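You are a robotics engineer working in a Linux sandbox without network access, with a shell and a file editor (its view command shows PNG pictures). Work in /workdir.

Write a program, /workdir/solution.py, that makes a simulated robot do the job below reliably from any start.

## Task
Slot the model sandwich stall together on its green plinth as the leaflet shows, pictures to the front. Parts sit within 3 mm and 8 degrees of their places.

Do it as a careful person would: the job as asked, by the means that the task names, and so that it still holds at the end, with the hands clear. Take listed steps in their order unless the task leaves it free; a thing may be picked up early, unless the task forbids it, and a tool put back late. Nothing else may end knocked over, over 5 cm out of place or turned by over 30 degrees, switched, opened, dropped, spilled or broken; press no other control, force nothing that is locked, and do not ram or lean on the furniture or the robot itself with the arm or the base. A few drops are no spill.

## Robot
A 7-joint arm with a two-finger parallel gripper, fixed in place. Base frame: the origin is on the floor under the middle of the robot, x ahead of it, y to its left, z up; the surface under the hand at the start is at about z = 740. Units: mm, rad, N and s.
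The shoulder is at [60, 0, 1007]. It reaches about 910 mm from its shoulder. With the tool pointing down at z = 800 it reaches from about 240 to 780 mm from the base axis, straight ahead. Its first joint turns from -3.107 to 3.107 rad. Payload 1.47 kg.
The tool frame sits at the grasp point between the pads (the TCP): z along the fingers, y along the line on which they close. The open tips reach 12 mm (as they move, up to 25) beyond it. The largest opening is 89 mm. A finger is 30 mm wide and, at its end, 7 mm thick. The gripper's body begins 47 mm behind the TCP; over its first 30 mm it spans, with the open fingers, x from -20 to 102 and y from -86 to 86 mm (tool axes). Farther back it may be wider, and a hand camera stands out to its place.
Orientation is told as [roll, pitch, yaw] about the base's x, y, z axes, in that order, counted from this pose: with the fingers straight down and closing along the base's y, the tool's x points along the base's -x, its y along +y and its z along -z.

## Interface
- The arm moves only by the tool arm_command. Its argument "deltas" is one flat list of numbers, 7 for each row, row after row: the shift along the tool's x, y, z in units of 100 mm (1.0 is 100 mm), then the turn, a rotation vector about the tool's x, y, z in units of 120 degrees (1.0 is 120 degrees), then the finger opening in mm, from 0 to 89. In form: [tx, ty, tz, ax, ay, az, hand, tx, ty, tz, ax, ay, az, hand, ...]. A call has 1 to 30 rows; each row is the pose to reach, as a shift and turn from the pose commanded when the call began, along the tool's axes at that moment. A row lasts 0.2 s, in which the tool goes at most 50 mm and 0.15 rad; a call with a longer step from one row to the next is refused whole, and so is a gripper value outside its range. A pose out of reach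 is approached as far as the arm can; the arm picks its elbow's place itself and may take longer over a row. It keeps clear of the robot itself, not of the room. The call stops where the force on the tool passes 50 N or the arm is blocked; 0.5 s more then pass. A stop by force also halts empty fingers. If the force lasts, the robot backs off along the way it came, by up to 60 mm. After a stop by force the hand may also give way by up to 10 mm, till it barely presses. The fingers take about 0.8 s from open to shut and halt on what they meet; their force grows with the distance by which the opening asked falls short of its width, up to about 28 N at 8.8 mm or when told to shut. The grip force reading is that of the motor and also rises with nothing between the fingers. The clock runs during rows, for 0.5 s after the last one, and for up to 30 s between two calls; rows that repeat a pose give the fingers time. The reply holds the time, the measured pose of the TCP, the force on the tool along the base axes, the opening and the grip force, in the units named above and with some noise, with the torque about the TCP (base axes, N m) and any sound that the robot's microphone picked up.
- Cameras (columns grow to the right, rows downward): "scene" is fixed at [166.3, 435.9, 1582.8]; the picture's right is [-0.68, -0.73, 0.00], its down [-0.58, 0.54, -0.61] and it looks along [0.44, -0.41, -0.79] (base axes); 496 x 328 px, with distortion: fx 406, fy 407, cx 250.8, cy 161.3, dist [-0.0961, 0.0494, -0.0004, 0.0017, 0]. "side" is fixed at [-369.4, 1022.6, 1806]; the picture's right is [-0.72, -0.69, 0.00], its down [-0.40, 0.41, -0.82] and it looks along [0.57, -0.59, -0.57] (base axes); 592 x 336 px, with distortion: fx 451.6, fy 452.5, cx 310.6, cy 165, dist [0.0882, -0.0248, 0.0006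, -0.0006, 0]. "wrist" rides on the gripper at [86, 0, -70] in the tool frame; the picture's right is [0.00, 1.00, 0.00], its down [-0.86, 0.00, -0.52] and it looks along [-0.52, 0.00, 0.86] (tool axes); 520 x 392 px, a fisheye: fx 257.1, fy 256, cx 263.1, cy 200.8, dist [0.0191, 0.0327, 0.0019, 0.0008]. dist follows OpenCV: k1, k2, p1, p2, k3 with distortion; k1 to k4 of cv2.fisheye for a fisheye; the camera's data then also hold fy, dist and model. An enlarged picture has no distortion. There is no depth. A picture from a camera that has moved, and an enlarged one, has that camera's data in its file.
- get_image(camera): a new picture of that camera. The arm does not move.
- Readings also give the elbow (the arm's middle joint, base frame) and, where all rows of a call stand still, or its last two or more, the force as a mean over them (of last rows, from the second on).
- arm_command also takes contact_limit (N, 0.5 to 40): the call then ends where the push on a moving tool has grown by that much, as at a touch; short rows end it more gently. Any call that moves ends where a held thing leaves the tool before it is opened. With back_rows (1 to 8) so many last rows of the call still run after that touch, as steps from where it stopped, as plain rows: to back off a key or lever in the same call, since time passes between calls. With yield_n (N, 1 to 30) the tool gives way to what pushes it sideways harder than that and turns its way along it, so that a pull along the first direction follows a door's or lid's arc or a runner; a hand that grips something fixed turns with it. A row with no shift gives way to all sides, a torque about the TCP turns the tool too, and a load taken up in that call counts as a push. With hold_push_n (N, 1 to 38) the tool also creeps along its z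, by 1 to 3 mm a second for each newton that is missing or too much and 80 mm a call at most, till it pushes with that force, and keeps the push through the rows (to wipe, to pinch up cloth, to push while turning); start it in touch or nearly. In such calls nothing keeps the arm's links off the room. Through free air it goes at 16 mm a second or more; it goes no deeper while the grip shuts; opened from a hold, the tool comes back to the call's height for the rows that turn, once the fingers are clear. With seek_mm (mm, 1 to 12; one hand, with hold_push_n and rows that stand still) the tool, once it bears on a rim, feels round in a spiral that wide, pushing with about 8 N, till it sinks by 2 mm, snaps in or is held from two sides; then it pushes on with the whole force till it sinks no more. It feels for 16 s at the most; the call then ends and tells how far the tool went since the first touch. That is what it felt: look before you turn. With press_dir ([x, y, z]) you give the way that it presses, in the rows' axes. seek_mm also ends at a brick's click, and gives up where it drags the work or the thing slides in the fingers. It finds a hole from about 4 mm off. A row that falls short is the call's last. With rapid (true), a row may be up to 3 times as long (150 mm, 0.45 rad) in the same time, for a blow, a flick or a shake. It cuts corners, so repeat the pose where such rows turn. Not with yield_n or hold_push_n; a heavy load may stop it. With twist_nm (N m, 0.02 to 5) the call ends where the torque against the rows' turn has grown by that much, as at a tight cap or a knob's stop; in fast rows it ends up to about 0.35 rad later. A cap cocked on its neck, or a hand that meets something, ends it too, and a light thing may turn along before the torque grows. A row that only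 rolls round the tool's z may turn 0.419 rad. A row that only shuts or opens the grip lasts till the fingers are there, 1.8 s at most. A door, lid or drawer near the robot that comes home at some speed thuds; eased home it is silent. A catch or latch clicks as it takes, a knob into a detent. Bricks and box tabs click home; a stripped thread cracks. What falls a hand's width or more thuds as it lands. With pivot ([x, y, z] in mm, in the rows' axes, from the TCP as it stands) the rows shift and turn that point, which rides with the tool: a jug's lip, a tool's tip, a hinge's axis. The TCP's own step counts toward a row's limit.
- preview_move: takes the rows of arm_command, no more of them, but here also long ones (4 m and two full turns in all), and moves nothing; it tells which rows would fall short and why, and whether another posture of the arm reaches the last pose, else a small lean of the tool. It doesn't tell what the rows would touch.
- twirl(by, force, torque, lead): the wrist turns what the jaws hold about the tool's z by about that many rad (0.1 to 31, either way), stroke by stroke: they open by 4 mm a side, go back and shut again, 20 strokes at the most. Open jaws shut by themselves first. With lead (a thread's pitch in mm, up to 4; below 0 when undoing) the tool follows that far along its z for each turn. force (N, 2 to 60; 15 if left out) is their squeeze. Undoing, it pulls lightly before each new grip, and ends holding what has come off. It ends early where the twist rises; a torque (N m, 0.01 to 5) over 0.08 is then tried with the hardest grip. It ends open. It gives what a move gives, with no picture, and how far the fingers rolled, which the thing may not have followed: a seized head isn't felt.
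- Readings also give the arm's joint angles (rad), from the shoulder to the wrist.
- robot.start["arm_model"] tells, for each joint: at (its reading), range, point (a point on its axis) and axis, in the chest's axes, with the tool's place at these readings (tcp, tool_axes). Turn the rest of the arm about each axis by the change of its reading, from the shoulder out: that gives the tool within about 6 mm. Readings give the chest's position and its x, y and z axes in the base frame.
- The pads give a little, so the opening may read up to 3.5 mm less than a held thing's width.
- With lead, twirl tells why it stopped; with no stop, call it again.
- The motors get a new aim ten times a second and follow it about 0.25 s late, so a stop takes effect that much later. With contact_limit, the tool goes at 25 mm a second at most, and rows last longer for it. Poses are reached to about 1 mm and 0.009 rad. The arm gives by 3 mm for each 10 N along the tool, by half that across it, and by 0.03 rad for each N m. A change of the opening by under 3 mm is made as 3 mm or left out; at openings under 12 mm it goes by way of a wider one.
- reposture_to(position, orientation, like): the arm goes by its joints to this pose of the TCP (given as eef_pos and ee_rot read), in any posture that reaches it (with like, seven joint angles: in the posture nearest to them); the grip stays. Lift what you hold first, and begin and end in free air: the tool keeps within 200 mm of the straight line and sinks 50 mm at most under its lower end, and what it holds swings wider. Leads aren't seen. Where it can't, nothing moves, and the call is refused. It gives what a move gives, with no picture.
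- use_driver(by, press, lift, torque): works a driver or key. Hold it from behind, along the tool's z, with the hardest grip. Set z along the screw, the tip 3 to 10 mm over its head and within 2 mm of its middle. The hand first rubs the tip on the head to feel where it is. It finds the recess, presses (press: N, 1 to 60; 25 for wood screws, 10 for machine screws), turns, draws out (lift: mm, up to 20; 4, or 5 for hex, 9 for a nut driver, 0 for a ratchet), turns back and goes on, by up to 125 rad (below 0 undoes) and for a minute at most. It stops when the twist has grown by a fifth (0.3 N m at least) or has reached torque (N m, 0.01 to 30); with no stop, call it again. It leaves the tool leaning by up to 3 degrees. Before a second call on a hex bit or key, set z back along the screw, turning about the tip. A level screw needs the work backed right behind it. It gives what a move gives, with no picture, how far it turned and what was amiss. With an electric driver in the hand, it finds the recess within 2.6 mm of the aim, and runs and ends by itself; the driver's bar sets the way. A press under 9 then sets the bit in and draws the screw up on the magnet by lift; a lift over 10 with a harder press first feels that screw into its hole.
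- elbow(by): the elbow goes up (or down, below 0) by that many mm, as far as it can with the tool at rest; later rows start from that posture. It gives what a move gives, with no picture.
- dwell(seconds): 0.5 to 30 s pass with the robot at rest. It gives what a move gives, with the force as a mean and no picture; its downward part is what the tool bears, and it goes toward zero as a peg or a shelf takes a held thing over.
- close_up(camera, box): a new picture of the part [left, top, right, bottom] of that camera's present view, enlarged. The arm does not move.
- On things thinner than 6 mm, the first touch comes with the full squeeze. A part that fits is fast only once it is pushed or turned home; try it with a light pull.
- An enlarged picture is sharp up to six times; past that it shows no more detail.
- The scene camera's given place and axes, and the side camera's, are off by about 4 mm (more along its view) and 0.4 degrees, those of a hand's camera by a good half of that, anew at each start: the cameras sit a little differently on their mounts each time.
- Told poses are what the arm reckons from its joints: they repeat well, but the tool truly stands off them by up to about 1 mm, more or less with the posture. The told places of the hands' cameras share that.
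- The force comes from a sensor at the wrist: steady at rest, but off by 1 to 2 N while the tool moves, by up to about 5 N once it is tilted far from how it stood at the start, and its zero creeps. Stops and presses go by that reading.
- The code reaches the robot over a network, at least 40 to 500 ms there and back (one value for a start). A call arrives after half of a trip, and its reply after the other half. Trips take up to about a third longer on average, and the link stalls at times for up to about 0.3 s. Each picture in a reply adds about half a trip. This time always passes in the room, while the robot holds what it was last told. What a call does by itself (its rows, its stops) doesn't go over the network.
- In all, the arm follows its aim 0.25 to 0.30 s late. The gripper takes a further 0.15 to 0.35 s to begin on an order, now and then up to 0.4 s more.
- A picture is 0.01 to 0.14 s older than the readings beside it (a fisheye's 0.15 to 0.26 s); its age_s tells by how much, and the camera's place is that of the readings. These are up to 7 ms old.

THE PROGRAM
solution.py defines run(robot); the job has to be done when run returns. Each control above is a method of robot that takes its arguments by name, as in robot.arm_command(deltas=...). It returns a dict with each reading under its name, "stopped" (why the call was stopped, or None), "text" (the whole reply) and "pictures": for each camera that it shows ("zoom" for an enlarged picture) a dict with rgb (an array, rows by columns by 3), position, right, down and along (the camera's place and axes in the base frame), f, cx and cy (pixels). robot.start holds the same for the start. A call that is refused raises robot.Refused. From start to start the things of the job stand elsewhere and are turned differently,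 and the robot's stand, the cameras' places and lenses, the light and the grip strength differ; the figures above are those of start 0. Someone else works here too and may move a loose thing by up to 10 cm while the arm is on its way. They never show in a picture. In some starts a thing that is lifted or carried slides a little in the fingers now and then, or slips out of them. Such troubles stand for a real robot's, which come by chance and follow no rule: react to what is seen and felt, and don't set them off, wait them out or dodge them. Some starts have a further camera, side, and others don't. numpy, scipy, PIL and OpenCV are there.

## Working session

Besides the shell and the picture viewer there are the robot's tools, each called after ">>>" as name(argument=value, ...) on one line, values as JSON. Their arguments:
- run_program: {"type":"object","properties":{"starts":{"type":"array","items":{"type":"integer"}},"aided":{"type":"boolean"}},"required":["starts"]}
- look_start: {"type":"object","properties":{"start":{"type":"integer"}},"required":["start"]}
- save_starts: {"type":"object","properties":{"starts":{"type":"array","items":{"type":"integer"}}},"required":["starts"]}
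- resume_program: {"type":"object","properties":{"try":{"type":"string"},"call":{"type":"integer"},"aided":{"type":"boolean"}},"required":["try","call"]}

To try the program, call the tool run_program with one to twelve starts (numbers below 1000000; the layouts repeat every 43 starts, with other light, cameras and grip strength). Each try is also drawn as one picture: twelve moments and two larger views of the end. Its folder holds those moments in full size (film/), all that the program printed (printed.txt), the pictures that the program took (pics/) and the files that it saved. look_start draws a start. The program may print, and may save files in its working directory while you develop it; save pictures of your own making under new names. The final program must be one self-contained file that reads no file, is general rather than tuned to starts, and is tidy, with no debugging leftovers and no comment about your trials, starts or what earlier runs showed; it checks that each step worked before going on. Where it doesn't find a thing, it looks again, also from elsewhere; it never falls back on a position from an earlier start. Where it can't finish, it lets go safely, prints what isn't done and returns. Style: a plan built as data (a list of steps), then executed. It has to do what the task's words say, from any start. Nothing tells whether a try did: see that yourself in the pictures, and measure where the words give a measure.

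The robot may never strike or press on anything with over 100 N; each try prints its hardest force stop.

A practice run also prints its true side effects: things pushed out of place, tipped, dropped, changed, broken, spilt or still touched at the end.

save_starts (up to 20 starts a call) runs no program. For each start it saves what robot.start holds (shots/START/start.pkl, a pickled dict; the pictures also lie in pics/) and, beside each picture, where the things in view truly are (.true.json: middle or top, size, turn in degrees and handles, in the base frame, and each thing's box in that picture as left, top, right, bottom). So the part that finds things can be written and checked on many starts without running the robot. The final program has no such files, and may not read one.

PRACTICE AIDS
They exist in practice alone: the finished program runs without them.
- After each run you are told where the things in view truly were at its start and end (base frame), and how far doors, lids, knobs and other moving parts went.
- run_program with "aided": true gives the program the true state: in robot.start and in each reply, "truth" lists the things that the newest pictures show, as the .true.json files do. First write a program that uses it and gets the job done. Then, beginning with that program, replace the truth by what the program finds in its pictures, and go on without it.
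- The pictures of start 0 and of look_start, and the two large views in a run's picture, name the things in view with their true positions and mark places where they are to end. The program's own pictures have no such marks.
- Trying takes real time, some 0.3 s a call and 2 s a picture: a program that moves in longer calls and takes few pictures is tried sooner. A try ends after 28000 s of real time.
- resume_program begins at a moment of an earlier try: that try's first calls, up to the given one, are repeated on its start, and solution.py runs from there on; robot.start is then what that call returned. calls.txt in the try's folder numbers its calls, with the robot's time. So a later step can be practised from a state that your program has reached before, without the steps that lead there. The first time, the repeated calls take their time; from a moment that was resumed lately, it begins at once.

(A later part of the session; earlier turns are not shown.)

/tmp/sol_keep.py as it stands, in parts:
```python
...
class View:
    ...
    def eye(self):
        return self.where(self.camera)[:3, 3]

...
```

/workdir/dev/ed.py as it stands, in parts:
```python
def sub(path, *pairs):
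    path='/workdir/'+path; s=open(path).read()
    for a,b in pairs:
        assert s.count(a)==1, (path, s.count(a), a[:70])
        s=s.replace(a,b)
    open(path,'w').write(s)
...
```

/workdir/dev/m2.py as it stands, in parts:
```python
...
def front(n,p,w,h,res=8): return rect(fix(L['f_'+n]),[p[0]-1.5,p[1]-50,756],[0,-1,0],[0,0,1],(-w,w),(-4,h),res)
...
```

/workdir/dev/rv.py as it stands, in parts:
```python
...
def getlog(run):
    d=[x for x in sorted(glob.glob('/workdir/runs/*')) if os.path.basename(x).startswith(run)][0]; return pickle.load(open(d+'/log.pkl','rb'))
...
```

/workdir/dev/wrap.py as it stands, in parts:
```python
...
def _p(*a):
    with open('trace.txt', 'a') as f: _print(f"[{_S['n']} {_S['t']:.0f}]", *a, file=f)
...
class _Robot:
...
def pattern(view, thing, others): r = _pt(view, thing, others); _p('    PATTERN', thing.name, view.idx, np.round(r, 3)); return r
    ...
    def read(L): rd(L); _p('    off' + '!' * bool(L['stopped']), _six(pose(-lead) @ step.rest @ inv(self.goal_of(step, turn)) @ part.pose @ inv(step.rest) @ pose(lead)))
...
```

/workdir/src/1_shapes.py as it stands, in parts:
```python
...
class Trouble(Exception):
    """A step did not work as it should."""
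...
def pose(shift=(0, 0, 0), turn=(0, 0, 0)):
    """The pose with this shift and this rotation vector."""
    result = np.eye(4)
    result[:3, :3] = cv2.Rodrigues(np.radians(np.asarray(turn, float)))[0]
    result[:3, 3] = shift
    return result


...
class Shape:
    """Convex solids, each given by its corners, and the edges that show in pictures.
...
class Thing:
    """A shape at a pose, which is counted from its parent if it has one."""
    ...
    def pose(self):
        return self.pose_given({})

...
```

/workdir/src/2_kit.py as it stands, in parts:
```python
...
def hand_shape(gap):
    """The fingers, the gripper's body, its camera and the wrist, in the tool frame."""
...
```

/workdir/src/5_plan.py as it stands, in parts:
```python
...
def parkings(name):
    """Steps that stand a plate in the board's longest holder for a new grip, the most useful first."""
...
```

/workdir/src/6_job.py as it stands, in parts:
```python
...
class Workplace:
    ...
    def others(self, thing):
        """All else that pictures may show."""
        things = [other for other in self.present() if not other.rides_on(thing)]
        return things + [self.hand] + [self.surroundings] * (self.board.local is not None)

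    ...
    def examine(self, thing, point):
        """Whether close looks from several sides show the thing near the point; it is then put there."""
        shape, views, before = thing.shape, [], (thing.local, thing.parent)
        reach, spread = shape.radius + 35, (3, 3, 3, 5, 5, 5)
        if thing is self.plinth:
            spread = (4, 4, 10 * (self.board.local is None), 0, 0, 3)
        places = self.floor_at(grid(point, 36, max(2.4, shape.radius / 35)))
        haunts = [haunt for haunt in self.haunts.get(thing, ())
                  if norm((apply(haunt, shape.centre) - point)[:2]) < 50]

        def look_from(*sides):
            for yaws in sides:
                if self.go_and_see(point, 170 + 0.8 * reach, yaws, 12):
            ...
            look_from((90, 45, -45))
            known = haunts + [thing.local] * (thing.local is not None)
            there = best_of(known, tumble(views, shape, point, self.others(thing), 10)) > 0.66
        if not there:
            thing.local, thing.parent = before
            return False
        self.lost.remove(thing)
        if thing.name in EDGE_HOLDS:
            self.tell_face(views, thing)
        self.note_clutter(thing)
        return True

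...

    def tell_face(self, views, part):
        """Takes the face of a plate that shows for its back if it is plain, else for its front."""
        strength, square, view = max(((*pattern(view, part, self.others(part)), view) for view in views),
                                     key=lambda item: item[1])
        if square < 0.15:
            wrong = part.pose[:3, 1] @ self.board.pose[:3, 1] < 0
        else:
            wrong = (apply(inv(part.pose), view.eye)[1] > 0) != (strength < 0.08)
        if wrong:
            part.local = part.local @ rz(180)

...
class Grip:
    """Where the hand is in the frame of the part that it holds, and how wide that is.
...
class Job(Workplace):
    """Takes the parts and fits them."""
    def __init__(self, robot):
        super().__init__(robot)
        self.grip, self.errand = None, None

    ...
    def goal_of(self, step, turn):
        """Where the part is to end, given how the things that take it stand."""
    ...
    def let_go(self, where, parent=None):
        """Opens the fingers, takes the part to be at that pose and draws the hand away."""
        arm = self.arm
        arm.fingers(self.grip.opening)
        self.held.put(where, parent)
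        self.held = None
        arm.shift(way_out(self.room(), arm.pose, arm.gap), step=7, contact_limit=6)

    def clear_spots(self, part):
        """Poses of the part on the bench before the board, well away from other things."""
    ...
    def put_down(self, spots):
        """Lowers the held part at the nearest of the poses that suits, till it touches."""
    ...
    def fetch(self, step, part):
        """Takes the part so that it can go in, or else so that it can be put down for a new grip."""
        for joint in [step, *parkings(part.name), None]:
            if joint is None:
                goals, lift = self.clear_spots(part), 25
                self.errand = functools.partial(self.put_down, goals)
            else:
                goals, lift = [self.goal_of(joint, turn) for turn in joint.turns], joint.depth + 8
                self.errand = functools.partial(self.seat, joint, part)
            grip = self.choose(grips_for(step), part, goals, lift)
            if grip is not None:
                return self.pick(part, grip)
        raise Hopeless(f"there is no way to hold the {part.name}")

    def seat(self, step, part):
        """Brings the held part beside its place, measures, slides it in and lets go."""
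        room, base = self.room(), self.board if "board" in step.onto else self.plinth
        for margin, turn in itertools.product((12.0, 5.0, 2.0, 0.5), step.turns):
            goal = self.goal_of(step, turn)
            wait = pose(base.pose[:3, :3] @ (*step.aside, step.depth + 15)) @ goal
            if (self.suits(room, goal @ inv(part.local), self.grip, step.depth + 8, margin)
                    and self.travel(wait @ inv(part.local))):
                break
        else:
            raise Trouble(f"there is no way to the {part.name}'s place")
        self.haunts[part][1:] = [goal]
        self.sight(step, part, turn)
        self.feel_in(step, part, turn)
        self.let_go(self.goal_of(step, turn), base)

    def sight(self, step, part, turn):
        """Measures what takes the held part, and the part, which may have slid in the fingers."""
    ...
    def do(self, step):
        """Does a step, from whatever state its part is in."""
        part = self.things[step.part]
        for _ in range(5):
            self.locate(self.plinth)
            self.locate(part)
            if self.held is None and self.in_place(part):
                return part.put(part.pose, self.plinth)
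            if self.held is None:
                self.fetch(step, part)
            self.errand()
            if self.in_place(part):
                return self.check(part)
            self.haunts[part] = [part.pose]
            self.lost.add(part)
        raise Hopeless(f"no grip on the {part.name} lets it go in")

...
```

```bash
cd /workdir; cat dev/wrap.py dev/x.py dev/drop.py dev/tr.sh dev/lib.py dev/rv.py dev/f1.py dev/ed.py dev/sim.py
```

```text
# ======== development wrapper (never in the final file)
import pickle as _pk, time as _tm, traceback as _tb
np.set_printoptions(precision=2, suppress=True, linewidth=200)
_print = print
_LOG = []; _S = {'n': 0, 't': 0}
def _six(T): return np.r_[T[:3, 3], turn_of(T)]
def _p(*a):
    with open('trace.txt', 'a') as f: _print(f"[{_S['n']} {_S['t']:.0f}]", *a, file=f)
def _snap(things, view): return {t.name: view.where(t).copy() for t in things if t.local is not None}
_fit0 = fit
def fit(views, shown, free, things):
    before = {t: t.local.copy() for t in free}
    things0 = things; things = list(things) + [t for t in shown if t not in things]
    pre = [(_snap(things + [v.camera], v)) for v in views]
    q = _fit0(views, shown, free, things0)
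    k = len(_LOG)
    _LOG.append(dict(views=[v.idx for v in views], shown=[t.name for t in shown], free={t.name: s for t, s in free.items()},
                     pre=pre, post=[_snap(things + [v.camera], v) for v in views], q=q, call=_S['n']))
    _p(f"  fit#{k} v{[v.idx for v in views]} q={q:.2f}", *[f"{t.name}:{_six(inv(pose(pivot_of(t))) @ inv(before[t]) @ t.local @ pose(pivot_of(t)))}" for t in free])
    return q
_VIEWS = []
_vi = View.__init__
def _vinit(self, picture, camera, hand):
    _vi(self, picture, camera, hand); self.idx = len(_VIEWS)
    _VIEWS.append(dict(lens=dict(picture), camera=camera.name, campose=camera.pose.copy(), hand=hand.pose.copy(), gap=_S.get('gap', 89), truth=_S.get('truth'), call=_S['n']))
View.__init__ = _vinit
def _truth(T):
    job = _S.get('job'); T = T['things'] if isinstance(T, dict) else T; out = []
    for t in T:
        if 'centre' not in t or 'yaw' not in t: continue
        c = np.array(t['centre'])
        near = [x for x in job.present() if x.name.split()[-1] in t['name'].split() and (x.name.split()[0] in t['name'] or 'side wall' in t['name'] and x.name != 'back wall')] if job else []
        if not near: continue
        x = min(near, key=lambda x: norm(x.centre - c)); e = x.centre - c
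        if x is job.held or norm(e) > 3.5 and x.name != 'board': out.append(f"{x.name}{'*' * (x is job.held)} true{c} y{t['yaw']} t{t.get('tilt')} err{e.round(1)}")
    if out: _p('   TRUTH', '; '.join(out))
class _Robot:
    def __init__(s, r): s.r = r; s.start = r.start; s.Refused = r.Refused
    def __getattr__(s, name):
        f = getattr(s.r, name)
        def call(**k):
            _S['n'] += 1; L = f(**k)
            if 'time' in L: _S['t'] = L['time']
            if L.get('truth') and name == 'close_up': _truth(L['truth']); _S['truth'] = L['truth']
            if 'eef_pos' in L:
                _S['gap'] = L['finger_gap']; d = k.get('deltas', [0] * 7)
                _p('@' + name[:3], len(d) // 7, *[f'{a[:4]}={b}' for a, b in k.items() if a != 'deltas'], np.array(L['eef_pos']), np.degrees(L['ee_rot']).round(1), 'F', np.array(L['ft_force']), 'g', L['finger_gap'], L['grip_force'], 'j3', L['joint angles'][2], (L['stopped'] or '')[:60],
                   ' | '.join(l for l in L['text'].split('\n') if not l.startswith(('time', 'eef', 'ee_', 'ft_', 'moment', 'finger_', 'grip_', 'joint', 'elbow', 'chest', 'mean', 'stopped', 'truth', 'stops so')))[:200])
            return L
        return call
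def _trace(cls, name, show):
    f = getattr(cls, name)
    def g(self, *a, **k):
        _p('>>', name, *[getattr(x, 'part', getattr(x, 'name', '')) for x in a][:1]); t0 = _tm.process_time()
        r = f(self, *a, **k)
        if show: _p('<<', name, show(self, r, *a), f'cpu {_tm.process_time() - t0:.1f}')
        return r
    setattr(cls, name, g)
_trace(Workplace, 'calibrate', lambda s, r: (_six(inv(s.arm.mount) @ s.wrist.local), _six(s.plinth.pose)))
_trace(Job, 'choose', lambda s, r, *a: r and (_six(r.hand @ DOWN), r.width))
_lg = Job.let_go
def _letgo(self, where, *a): _p('   let go: off', _six(inv(where) @ self.held.pose)); return _lg(self, where, *a)
Job.let_go = _letgo
for _n in ('pick', 'seat', 'put_down', 'check', 'recover'): _trace(Job, _n, None)
_trace(Workplace, 'find', lambda s, r, t, *g: (t.centre, round(angle_between(t.pose[:3, 2], UP)), [(c.centre[:2].round(), round(c.shape.radius)) for c in s.clutter]))
_trace(Workplace, 'examine', lambda s, r, t, p, *g: (p, r))
_cr = Workplace.credence
def _cred(self, views, thing): r = _cr(self, views, thing); _p(f'    fit# credence {r:.2f}', thing.centre, round(angle_between(thing.pose[:3, 2], UP))); return r
Workplace.credence = _cred
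_pt = pattern
def pattern(view, thing, others): r = _pt(view, thing, others); _p('    PATTERN', thing.name, view.idx, np.round(r, 3)); return r
def print(*a): _print(*a); _p('PRINT', *a)
_ji = Job.__init__
def _jinit(self, robot): _ji(self, robot); _S['job'] = self
Job.__init__ = _jinit
_fi = Job.feel_in
def _feel(self, step, part, turn, *a):
    rd = self.arm.read; skin = apply(step.rest, part.shape.skin)
    lead = skin[skin[:, 2] < skin[:, 2].min() + 0.5].mean(0) if step.depth < 30 else 36 * UP
    def read(L): rd(L); _p('    off' + '!' * bool(L['stopped']), _six(pose(-lead) @ step.rest @ inv(self.goal_of(step, turn)) @ part.pose @ inv(step.rest) @ pose(lead)))
    self.arm.read = read
    try: return _fi(self, step, part, turn, *a)
    finally: del self.arm.read
Job.feel_in = _feel
_run0 = run
def run(robot):
    try: _run0(_Robot(robot))
    except BaseException: _print(_tb.format_exc()[-300:]); _p(_tb.format_exc())
    finally:
        _pk.dump(dict(fits=_LOG, views=_VIEWS), open('log.pkl', 'wb')); print('calls', _S['n'], 'time', _S['t'], 'pics', len(_VIEWS), 'cpu', round(_tm.process_time()))

_DROP = dict(p=0.3, parts=None, left=3, seed=0)
def _inject(job, part, rng):
    arm = job.arm; f0 = arm.follow
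    def follow(path, **k):
        del arm.follow
        far = [k for k, p in enumerate(path) if k and norm((p - path[0])[:2, 3]) > 8] or [len(path) - 1]
        n = max(0, rng.choice(far) - 2); a = max(0, n - 6)
        if a: f0(path[:a], rest=0)
        back, deltas = inv(arm.pose), []
        for k in range(a, min(len(path), n + 5)):
            step = back @ path[k]; deltas += [*step[:3, 3] / 100, *turn_of(step) / 120, arm.gap + 4 if k >= n else 0]
        arm.read(arm.robot.arm_command(deltas=[float(d) for d in deltas]))
        _p('INJECT DROP', part.name, part.centre); arm.fingers(0); arm.stopped = 'dropped for practice'; return False
    arm.follow = follow
def _rng(job): return _DROP.setdefault('rng', np.random.default_rng(int(abs(job.arm.lenses['scene']['f'] * 1000 + _DROP['seed']))))
_seat0 = Job.seat
def _seat(self, step, part):
    rng = _rng(self)
    if (part.name in _DROP['parts'] if _DROP['parts'] else rng.random() < _DROP['p']) and _DROP['left'] > 0 and part.name not in _DROP.setdefault('done', set()):
        _DROP['left'] -= 1; _DROP['done'].add(part.name); _inject(self, part, rng)
    return _seat0(self, step, part)
Job.seat = _seat
_DROP.update(parts=['back wall', 'left wall'])
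PLAN_ALL = list(PLAN)
def run(robot):
    job = Job(robot); job.persist(job.survey)
    for step in PLAN[:2]:
        if not job.persist(job.do, step): print('FAILED', step.part); break
    job.persist(job.withdraw)

_DROP = dict(p=0.3, parts=None, left=3, seed=0)
def _inject(job, part, rng):
    arm = job.arm; f0 = arm.follow
    def follow(path, **k):
        del arm.follow
        far = [k for k, p in enumerate(path) if k and norm((p - path[0])[:2, 3]) > 8] or [len(path) - 1]
        n = max(0, rng.choice(far) - 2); a = max(0, n - 6)
        if a: f0(path[:a], rest=0)
        back, deltas = inv(arm.pose), []
        for k in range(a, min(len(path), n + 5)):
            step = back @ path[k]; deltas += [*step[:3, 3] / 100, *turn_of(step) / 120, arm.gap + 4 if k >= n else 0]
        arm.read(arm.robot.arm_command(deltas=[float(d) for d in deltas]))
        _p('INJECT DROP', part.name, part.centre); arm.fingers(0); arm.stopped = 'dropped for practice'; return False
    arm.follow = follow
def _rng(job): return _DROP.setdefault('rng', np.random.default_rng(int(abs(job.arm.lenses['scene']['f'] * 1000 + _DROP['seed']))))
_seat0 = Job.seat
def _seat(self, step, part):
    rng = _rng(self)
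    if (part.name in _DROP['parts'] if _DROP['parts'] else rng.random() < _DROP['p']) and _DROP['left'] > 0 and part.name not in _DROP.setdefault('done', set()):
        _DROP['left'] -= 1; _DROP['done'].add(part.name); _inject(self, part, rng)
    return _seat0(self, step, part)
Job.seat = _seat
#!/bin/bash
# tr.sh RUN [from-regex] [n] : short trace
grep -v "fit#" /workdir/runs/$1*/trace.txt | grep -v "    off" | awk "/${2:-INJECT|left the tool}/{f=1} f" | grep -v ">> choose\|>> examine\|choose None" | cut -c1-170 | { if [ "$4" = a ]; then cat; else grep -v "@arm"; fi; } | head -${3:-60}
import sys,glob,pickle,time
sys.path.insert(0,'/workdir/dev'); sys.path.insert(0,'/workdir')
for _f in sorted(glob.glob('/workdir/src/[0-9]*.py')): exec(compile(open(_f).read(),_f,'exec'))
from show import load,pic,mosaic
from tru import truth
np.set_printoptions(precision=2,suppress=True,linewidth=170)
def overlay(view,shown,things,scale=1):
    im=cv2.resize(view.rgb.astype(np.uint8),None,fx=scale,fy=scale,interpolation=cv2.INTER_CUBIC)
    for t in shown:
        p,w,d=view.marks(t,things,400)
        if not len(p): continue
        o,s,g=view.edges_across(p,w,d,4); wt=matches(o,s,np.zeros(len(p)),2.0)[0]
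        for u,k in zip(view.project(p),wt):
            cv2.circle(im,tuple(np.rint(((u+.5)*scale-.5)*16).astype(int)),18,(0,255,255) if k>.3 else (255,0,255),-1,cv2.LINE_AA,4)
    return im
def six(T): return np.r_[T[:3,3],turn_of(T)]
# python3 dev/rv.py RUN cols size fit#...   overlays of logged fits
from lib import *
import os
def getlog(run):
    d=[x for x in sorted(glob.glob('/workdir/runs/*')) if os.path.basename(x).startswith(run)][0]; return pickle.load(open(d+'/log.pkl','rb'))
def rebuild(L,k,when='post',vi=-1):
    f=L['fits'][k]; v=L['views'][f['views'][vi]]; P=f[when][vi]
    hand=Thing('hand',hand_shape(round(v['gap']*2)/2),v['hand']); cam=Thing(v['camera'],None,P[v['camera']])
    T={n:Thing(n,SHAPES[n],p.copy()) for n,p in P.items() if n in SHAPES}; T['hand']=hand
    return View(v['lens'],cam,hand),T,f
if __name__=='__main__':
    L=getlog(sys.argv[1]); ims=[]
    for a in sys.argv[4:]:
        if a[0]=='v': ims.append((a,np.ascontiguousarray(L['views'][int(a[1:])]['lens']['rgb'][::-1,::-1] if L['views'][int(a[1:])]['camera']=='wrist' else L['views'][int(a[1:])]['lens']['rgb']))); continue
        k,_,vi=a.lstrip('p').partition('.'); v,T,f=rebuild(L,int(k),'pre' if a[0]=='p' else 'post',int(vi or -1))
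        im=overlay(v,[T[n] for n in f['shown']],list(T.values()))
        ims.append((f"{a} {f['shown'][0]} {f['q']:.2f}",np.ascontiguousarray(im[::-1,::-1] if v.camera.name=='wrist' else im)))
    mosaic(ims,int(sys.argv[2]),int(sys.argv[3]))
from rv import *
L=getlog('025_start16'); f=L['fits'][-1]; P=f['post'][0]; print(f['shown'],f['q'],f['call'])
st=pickle.load(open('/workdir/shots/16/start.pkl','rb'))
class R: start=st
job=Job(R)
for n,t in job.things.items(): t.put(P.get(n))
arm=job.arm; arm.hand.local=P['hand']; arm.joints=arm.chain.solve(arm.pose); arm.gap=85.9
part=job.things['back wall']; print(six(part.pose),part.centre)
g=[g for g in grips_for(PLAN[0]) if norm(six(g.hand@DOWN)-[-53.42,0,27.6,0,-105,0])<0.5][0]
for near in job.approaches(part.pose,g):
    rows=job.way_to(near,g.opening); print('near',six(near),rows and len(rows))
    if rows:
        room=job.room()
        for r in rows[:14]: print(r[:3,3],np.degrees(Rotation.from_matrix(r[:3,:3]@DOWN[:3,:3].T).as_euler('xyz')),round(room.left(r,86),1),round(room.left(r,13),1))
        break
def sub(path, *pairs):
    path='/workdir/'+path; s=open(path).read()
    for a,b in pairs:
        assert s.count(a)==1, (path, s.count(a), a[:70])
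        s=s.replace(a,b)
    open(path,'w').write(s)
def cut(path, start, end, new):
    path='/workdir/'+path; s=open(path).read(); a=s.index(start); b=s.index(end,a) if end else len(s)
    open(path,'w').write(s[:a]+new+s[b:])
# kinematic dry run: no pictures, fits are skipped
from lib import *
import copy
class Fake:
    class Refused(Exception): pass
    def __init__(s,n):
        s.start=pickle.load(open(f'/workdir/shots/{n}/start.pkl','rb')); s.ch=Chain(s.start); s.T=s.ch.tool.copy(); s.g=89; s.q=np.array(s.start['joint angles']); s.rows=0; s.calls=0; s.width=0
    def arm_command(s,deltas,**k):
        d=np.array(deltas).reshape(-1,7); assert len(d)<=30; s.rows+=len(d); s.calls+=1
        P=[s.T]+[s.T@pose(r[:3]*100,r[3:6]*120) for r in d]
        for a,b in zip(P,P[1:]): x,y=apart(a,b); assert x<50 and y<8.59,(x,y)
        s.T=P[-1]; s.g=max(d[-1,6],s.width if d[-1,6]<s.width else 0); q=s.q
        for p in P[1:]:
            q2=s.ch.solve(p,q)
            if q2 is None: print('   (no ik)',six(p@DOWN),q); break
            q=q2
        s.q=q
        if abs(q[[2,4,6]]).max()>3.03 or q[3]>2.9: print('   (joint limit)',q)
        return {'eef_pos':s.T[:3,3],'ee_rot':Rotation.from_matrix((s.T@DOWN)[:3,:3]).as_euler('xyz'),'finger_gap':s.g,'joint angles':s.q,'ft_force':[0,0,0],'stopped':None,'grip_force':0}
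def setup(n,seed=0):
    r=Fake(n); j=Job(r); tr={t['name']:t for t in truth(n)}; c=tr['model chalkboard']['centre']
    j.board.put(at(c[0]+80,c[1]+145,756)@rz(-90)); rng=np.random.default_rng(n+seed)
    for k,p in HOLDERS.items(): j.things[k].put(j.board.pose@at(*p),None if k=='plinth' else j.board)
    for k in ('table','parasol'):
        t=tr.get('model '+k); th=j.things[k]
        if t and t['tilt']:
            best=[]
            for yaw in rng.permutation(np.arange(0,360,5)):
                T=pose(t['centre'])@rz(yaw)@rx(t['tilt'])@pose(-th.shape.centre); P=apply(T,th.shape.skin)
                best.append((min(0,j.board.shape.distance(apply(inv(j.board.pose),P)).min()+1.5),len(best),T))
            th.put(max(best,key=lambda b:b[:2])[2])
    j.fit=lambda *a,**k:1.0; j.arm.look=lambda *a,**k:None
    def find(t):
        tilt={'table':76,'parasol':67}[t.name]; z=t.pose[:3,2]; yaw=np.degrees(np.arctan2(z[1],z[0]))+90
        t.put(pose(j.floor_at([t.centre])[0])@rz(yaw)@lying(t.shape,[tilt],360)[0]); j.lost.discard(t)
        assert j.go_and_see(t.centre,200,(180,135,-135))
    j.find=find
    def feel(step,part,turn): j.arm.line(j.goal_of(step,turn)@inv(part.local))
    j.feel_in=feel
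    return r,j
if __name__=='__main__':
  V='-v' in sys.argv; L='-l' in sys.argv
  for n in [int(a) for a in sys.argv[1:] if a[0]!='-']:
    r,j=setup(n); print('== start',n,j.board.pose[:2,3]); pk=j.pick; out=[]
    def pick(part,grip):
        r.width=grip.width; out.extend([part.name,round(angle_between(part.pose[:3,2],UP)),'grip',six(grip.hand@DOWN).round(0),'lean',round(angle_between((part.pose@grip.hand)[:3,2],-UP))]); pk(part,grip)
    j.pick=pick; rl=j.let_go
    def release(*a): out.extend(['place lean',round(angle_between(r.T[:3,2],-UP)),'room',round(j.room().left(r.T,j.grip.opening),1)]); rl(*a)
    j.let_go=release
    for st in PLAN:
        t0=time.time(); r0=r.rows; out.clear(); part=j.things[st.part]
        if L and not part.shape.profile and st.part!='chalkboard':
            j.places[st.part]=at(*st.place)@rz(st.turns[0]); part.put(j.plinth.pose@j.places[st.part],j.plinth); continue
        try: j.fetch(st,part); j.seat(st,part)
        except Trouble as e: print(*out,'TROUBLE',e); break
        if V or part.shape.profile: print(*out,'rows',r.rows-r0,'cpu',round(time.time()-t0,1))
```

```bash
cd /workdir; ls runs | tail -20; dev/tr.sh 028_start4 "INJECT" 70 a | cut -c1-200
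```

```text
023_start4
024_start10
024_start2
024_start23
024_start32
024_start4
024_start40
024_start41
024_start53
025_start10
025_start16
025_start2
025_start4
026_start16
027_start10
027_start16
027_start2
028_start10
028_start16
028_start4
[30 70] INJECT DROP back wall [618.36  86.38 846.58]
[31 72] @arm 4 [618.6  85.6 891. ] [ -0.4   0.3 -90.3] F [0.2 0.  0.2] g 0.0 21.5 j3 -0.173  
[31 72] PRINT Trouble: the arm stopped on its way (dropped for practice).
[31 72] >> recover
[32 73] @arm 5 [618.6  85.6 891.1] [ -0.4   0.3 -90.3] F [0.1 0.1 0.3] g 0.0 21.0 j3 -0.173  
[33 76] @arm 8 cont=10 [619.   85.6 921.2] [ -0.4   0.3 -90.3] F [0.3 0.3 0.1] g 0.0 21.5 j3 -0.171  
[33 76] >> find back wall
[34 78] @arm 5 [ 618.8   86.2 1003.8] [ -0.2   0.3 -89.7] F [ 0.5  0.1 -0.1] g 0.0 21.2 j3 -0.164  
[36 85] @arm 6 [642.7 171.9 927.6] [  0.  -12.  -90.2] F [-0.2 -0.5 -0.2] g 0.0 21.6 j3 -0.145  
[38 90] @arm 16 [657.8 157.6 927.9] [  0.2 -12.1 179.9] F [0.3 0.  0.4] g 0.0 21.3 j3 -0.342  
[40 98] @arm 16 [641.5 142.9 927.5] [  0.1 -12.5  89.7] F [0.2 0.2 0. ] g 0.0 21.5 j3 -0.606  
[41 98]     PATTERN back wall 12 [0.02 0.96]
[41 98]     PATTERN back wall 13 [0.02 0.86]
[41 98]     PATTERN back wall 14 [0.02 0.74]
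[42 98] << examine (array([642.47, 158.  , 756.76]), True) cpu 12.1
[42 98] << find (array([644.01, 158.23, 768.04]), 91, []) cpu 17.0
[42 98] << choose (array([ 42.99,  26.58,  37.  ,  41.77, 100.84, 100.84]), 74) cpu 0.2
[42 98] >> pick back wall
[43 109] @arm 7 [635.6 101.6 838.1] [ -0.9 -32.1  87.3] F [ 0.3  0.2 -0.1] g 85.6 0.0 j3 -0.483  
[45 112] @arm 5 cont=5 [635.5 121.3 807.8] [ -0.5 -32.4  87.1] F [0.2 0.4 0.2] g 85.6 0.2 j3 -0.443  
[46 114] @arm 3 cont=5 [637.  122.8 803.8] [ -1.  -32.1  87.4] F [0.2 0.3 0.2] g 85.6 0.2 j3 -0.44  
[47 116] @arm 10 cont=2 [636.6 120.1 792.3] [ -1.  -32.1  87.4] F [0.6 0.1 0.4] g 85.6 0.0 j3 -0.431  
[48 119] @arm 4 [637.2 119.4 794.9] [ -0.6 -32.   87.5] F [ 0.1 -1.   4.8] g 73.9 27.9 j3 -0.433  
[49 121] @arm 8 cont=12 [636.7 120.1 816.4] [ -0.8 -32.   87.5] F [ 0.4  0.6 -0.1] g 73.9 28.3 j3 -0.445  
[49 121] >> seat back wall
[50 130] @arm 30 [638.5  72.1 888.8] [ -2.5  13.4 121.4] F [ 0.3  0.  -0.4] g 73.9 28.0 j3 -0.693  
[51 135] @arm 21 [657.7 219.  869.2] [  16.5   43.6 -168.5] F [-0.2  0.1 -0.9] g 73.9 27.6 j3 -0.934  
[52 135]    TRUTH back wall* true[675. 214. 824.] y86.0 t78 err[-0.   1.3  0.4]
[53 135]    TRUTH back wall* true[675. 214. 824.] y86.0 t78 err[-0.3  0.7  0.9]
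[54 138] @arm 5 cont=4 [666.7 219.4 866.8] [  16.6   44.3 -168.3] F [-0.2  0.3 -0.9] g 73.9 27.7 j3 -0.925  
[55 140] @arm 3 cont=4 [667.7 218.7 865.8] [  16.6   44.3 -168.3] F [-0.4  0.3 -0.6] g 73.9 27.7 j3 -0.923  
[56 141] @arm 3 cont=4 [666.7 219.4 866.7] [  16.6   44.3 -168.4] F [-0.6  0.3 -1.1] g 73.9 27.9 j3 -0.925  
[57 143] @arm 3 cont=4 [666.7 219.4 866.7] [  16.6   44.3 -168.3] F [-0.6  0.3 -0.8] g 73.9 28.0 j3 -0.925  
[58 144] @arm 3 cont=4 [666.7 219.4 866.7] [  16.6   44.3 -168.3] F [-0.4  0.4 -0.8] g 73.9 27.2 j3 -0.925  
[59 146] @arm 12 cont=4 [667.8 219.5 854.2] [  16.7   44.3 -168.3] F [-0.4  0.4 -0.8] g 73.9 27.9 j3 -0.925 stopped in row 7: the force on the tool changed by as much a 
[60 146]    TRUTH back wall* true[685. 215. 809.] y86.0 t78 err[ 1.2 -0.2 -1.6]
[61 146]    TRUTH back wall* true[685. 215. 809.] y86.0 t78 err[ 1.1 -0.1 -1.5]
[62 149] @arm 1 [667.6 219.3 856.6] [  16.6   44.3 -168.3] F [-0.3  0.3 -0.4] g 73.9 27.6 j3 -0.923  
[63 150] @arm 3 cont=4 [667.1 219.4 857.1] [  16.5   45.2 -168.4] F [-0.6  0.4 -0.8] g 73.9 27.9 j3 -0.955  
[64 152] @arm 3 cont=4 [666.6 218.7 856.2] [  16.5   45.2 -168.4] F [-0.4  0.1 -1.1] g 73.9 27.6 j3 -0.958  
[65 154] @arm 8 cont=4 [666.9 218.6 844.2] [  16.5   45.3 -168.4] F [ 0.1  0.  -0.1] g 73.9 27.7 j3 -0.96 stopped in row 7: the force on the tool changed by as much a 
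[65 154]    let go: off [-0.53 -0.43  0.44 -0.25 -0.15  0.09]
[66 156] @arm 4 [666.9 218.6 844.2] [  16.5   45.3 -168.4] F [-0.4  0.1 -0.3] g 86.1 0.0 j3 -0.96  
[67 159] @arm 8 cont=6 [637.6 223.7 871. ] [  16.5   45.3 -168.4] F [-0.2  0.  -0.6] g 86.1 0.0 j3 -1.061  
[67 159] >> find back wall
[68 160] @elb 1 by=200 [638.2 224.7 872. ] [  16.5   45.4 -168.4] F [ 0.   0.3 -1. ] g 86.1 0.1 j3 -0.387  out of reach, approached as far as the arm can: row 1
[69 166] @arm 24 [684.8 228.4 925.5] [  0.2 -11.8 -89.8] F [ 0.3 -0.1 -0.4] g 86.1 0.0 j3 0.222  
[71 173] @arm 23 [696.2 204.6 926.2] [  0.1 -12.2 134.9] F [ 0.2 -0.3  0.5] g 86.1 0.0 j3 0.003  
[72 173]     PATTERN back wall 21 [0.04 0.01]
[72 173]     PATTERN back wall 22 [0.31 0.37]
[72 173] << examine (array([685.23, 214.54, 755.26]), True) cpu 4.4
[72 173] << find (array([684.48, 216.2 , 796.64]), 76, []) cpu 4.4
[72 173] << choose (array([ 9.75,  0.  , 73.93,  0.  , 35.  ,  0.  ]), 3) cpu 0.3
[72 173] >> pick back wall
[73 181] @arm 12 [683.4 140.5 857.7] [  0.3 -41.1  89.8] F [0.3 0.7 0.2] g 12.5 0.0 j3 0.091  
[75 184] @arm 7 cont=5 [684.4 174.1 822.6] [  0.  -41.5  90. ] F [0.5 0.3 0.2] g 12.5 0.0 j3 0.115  
[76 186] @arm 3 cont=5 [684.4 178.3 817.3] [ -0.1 -41.5  90.5] F [0.3 0.2 0.3] g 12.5 0.0 j3 0.117  
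[77 188] @arm 4 [684.5 178.2 817.3] [ -0.2 -41.5  90.5] F [0.6 0.4 0.2] g 2.9 25.1 j3 0.117  
[78 190] @arm 8 cont=12 [684.1 178.2 841. ] [ -0.2 -41.5  90.5] F [ 0.4  0.5 -0.3] g 2.9 24.9 j3 0.113  
[78 190] >> seat back wall
[79 198] @arm 30 [614.1  75.7 905.6] [ -27.    24.5 -141. ] F [0.8 0.6 0. ] g 2.9 24.8 j3 0.353  
[80 201] @arm 13 [586.9  45.  869.6] [ -0.3  34.9 -90.1] F [0.4 0.3 0.3] g 2.9 25.0 j3 0.431  
[81 201]    TRUTH back wall* true[587.  54. 828.] y-90.0 t0 err[-0.9  1.4 -0.2]
[82 201]    TRUTH back wall* true[587.  54. 828.] y-90.0 t0 err[-0.3  1.   0.2]
[83 205] @arm 6 cont=4 [597.9  45.8 865.8] [  0.   34.6 -91.1] F [ 0.6  0.5 -0.1] g 2.9 25.3 j3 0.426  
[84 206] @arm 3 cont=4 [598.5  46.6 865.7] [  0.   34.6 -91.1] F [ 0.8  0.3 -0.5] g 2.9 25.2 j3 0.426  
[85 209] @arm 10 cont=4 [598.5  46.5 845.5] [  0.   34.6 -91.1] F [0.2 0.3 0.9] g 2.9 24.9 j3 0.424 stopped in row 9: the force on the tool changed by as much a 
[85 209]    let go: off [-0.12  0.01  0.98 -0.24 -0.1   0.1 ]
[86 211] @arm 4 [598.5  46.5 845.5] [  0.   34.6 -91.1] F [0.  0.6 0.2] g 12.8 0.1 j3 0.424  
[87 214] @arm 8 cont=6 [597.9  23.9 878.6] [  0.   34.6 -91.1] F [ 0.6  0.7 -0.3] g 12.8 0.0 j3 0.412  
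```

```bash
cd /workdir; cat > /tmp/p.py <<'EOF'
import sys; sys.path.insert(0,'/workdir/dev')
from ed import *
sub('src/6_job.py',
('''        strength, square, view = max(((*pattern(view, part, self.others(part)), view) for view in views),
                                     key=lambda item: item[1])
        if square < 0.15:
            wrong = part.pose[:3, 1] @ self.board.pose[:3, 1] < 0
''','''        strength, square, view = max(((*pattern(view, part, self.others(part)), view) for view in views),
                                     key=lambda item: item[1])
        if square < 0.25:
            wrong = part.pose[:3, 1] @ before[:3, 1] < 0
'''),
('def tell_face(self, views, part):','def tell_face(self, views, part, before):'),
('''        """Takes the face of a plate that shows for its back if it is plain, else for its front."""''',
 '''        """Takes a plain face for a plate's back. If neither shows well, it faces as it did before."""'''),
('''        shape, views, before = thing.shape, [], (thing.local, thing.parent)
''','''        shape, views, before = thing.shape, [], (thing.local, thing.parent)
        last = None if thing.local is None else thing.pose
'''),
('self.tell_face(views, thing)','self.tell_face(views, thing, last)'),
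('self.grip, self.errand = None, None','self.grip = None'),
('''                goals, lift = self.clear_spots(part), 25
                self.errand = functools.partial(self.put_down, goals)
''','''                goals, lift = self.clear_spots(part), 25
'''),
('''                self.errand = functools.partial(self.seat, joint, part)
''',''),
('''    def seat(self, step, part):
        """Brings the held part beside its place, measures, slides it in and lets go."""''',
'''    def deliver(self, step, part):
        """Fits the held part, or else leaves it where it can be taken with a better grip."""
        if not any(self.seat(joint, part) for joint in [step, *parkings(part.name)]):
            self.put_down(self.clear_spots(part))

    def seat(self, step, part):
        """Brings the held part beside its place, if there is a way, slides it in and lets go."""'''),
('(12.0, 5.0, 2.0, 0.5)','(12.0, 5.0, 2.0, 1.0)'),
('''            raise Trouble(f"there is no way to the {part.name}'s place")
''','''            return False
'''),
('''        self.let_go(self.goal_of(step, turn), base)
''','''        self.let_go(self.goal_of(step, turn), base)
        return True
'''),
('self.errand()','self.deliver(step, part)'),
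)
s=open('/workdir/dev/wrap.py').read()
s=s.replace("_run0 = run\n",'''_SNAPS = []
def _state(job):
    arm = job.arm
    return dict(call=_S['n'], things={n: (t.local is not None and t.local.copy(), t.parent and t.parent.name) for n, t in job.things.items()},
                lost=[t.name for t in job.lost], held=job.held and job.held.name, grip=job.grip and vars(job.grip), haunts={t.name: list(h) for t, h in job.haunts.items()},
                clutter=[c.shape.solids for c in job.clutter], hand=arm.pose.copy(), joints=arm.joints.copy(), gap=arm.gap, opening=arm.opening, wrist=job.wrist.local.copy())
def _snapshot(name):
    f = getattr(Job, name)
    def g(self, *a, **k):
        _SNAPS.append(_state(self) | dict(what=name)); _p(f'snap#{len(_SNAPS) - 1}', name); return f(self, *a, **k)
    setattr(Job, name, g)
for _n in ('fetch', 'deliver', 'withdraw'): _snapshot(_n)
_run0 = run
''').replace("dict(fits=_LOG, views=_VIEWS)","dict(fits=_LOG, views=_VIEWS, snaps=_SNAPS, start={k: v for k, v in robot.start.items() if k != 'truth'})")
s=s.replace("for _n in ('pick', 'seat', 'put_down', 'check', 'recover')","for _n in ('pick', 'put_down', 'check', 'recover', 'sight')")
open('/workdir/dev/wrap.py','w').write(s)
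for f in ('drop.py',):
    s=open('/workdir/dev/'+f).read().replace('Job.seat','Job.deliver'); open('/workdir/dev/'+f,'w').write(s)
open('/workdir/dev/rs.py','w').write('''# restore a snapshot:  job = restore(RUN, n)
from rv import *
def restore(run, k, L=None):
    L = L or getlog(run); s = L['snaps'][k]
    class R: start = L['start']
    job = Job(R); arm = job.arm; T = job.things | {'hand': job.hand}
    for n, (loc, par) in s['things'].items(): T[n].local = None if loc is False else loc; T[n].parent = T.get(par)
    job.lost = {T[n] for n in s['lost']}; job.held = T.get(s['held']); job.grip = s['grip'] and Grip(**s['grip'])
    job.haunts = {T[n]: h for n, h in s['haunts'].items()}; job.clutter = [Thing('clutter', Shape(c), np.eye(4)) for c in s['clutter']]
    arm.hand.local = s['hand']; arm.joints = s['joints']; arm.gap = s['gap']; arm.opening = s['opening']; job.wrist.local = s['wrist']; arm.hand.shape = hand_shape(round(arm.gap))
    return job
''')
EOF
python3 /tmp/p.py; ./build.sh
```

```text
1927 solution.py
```

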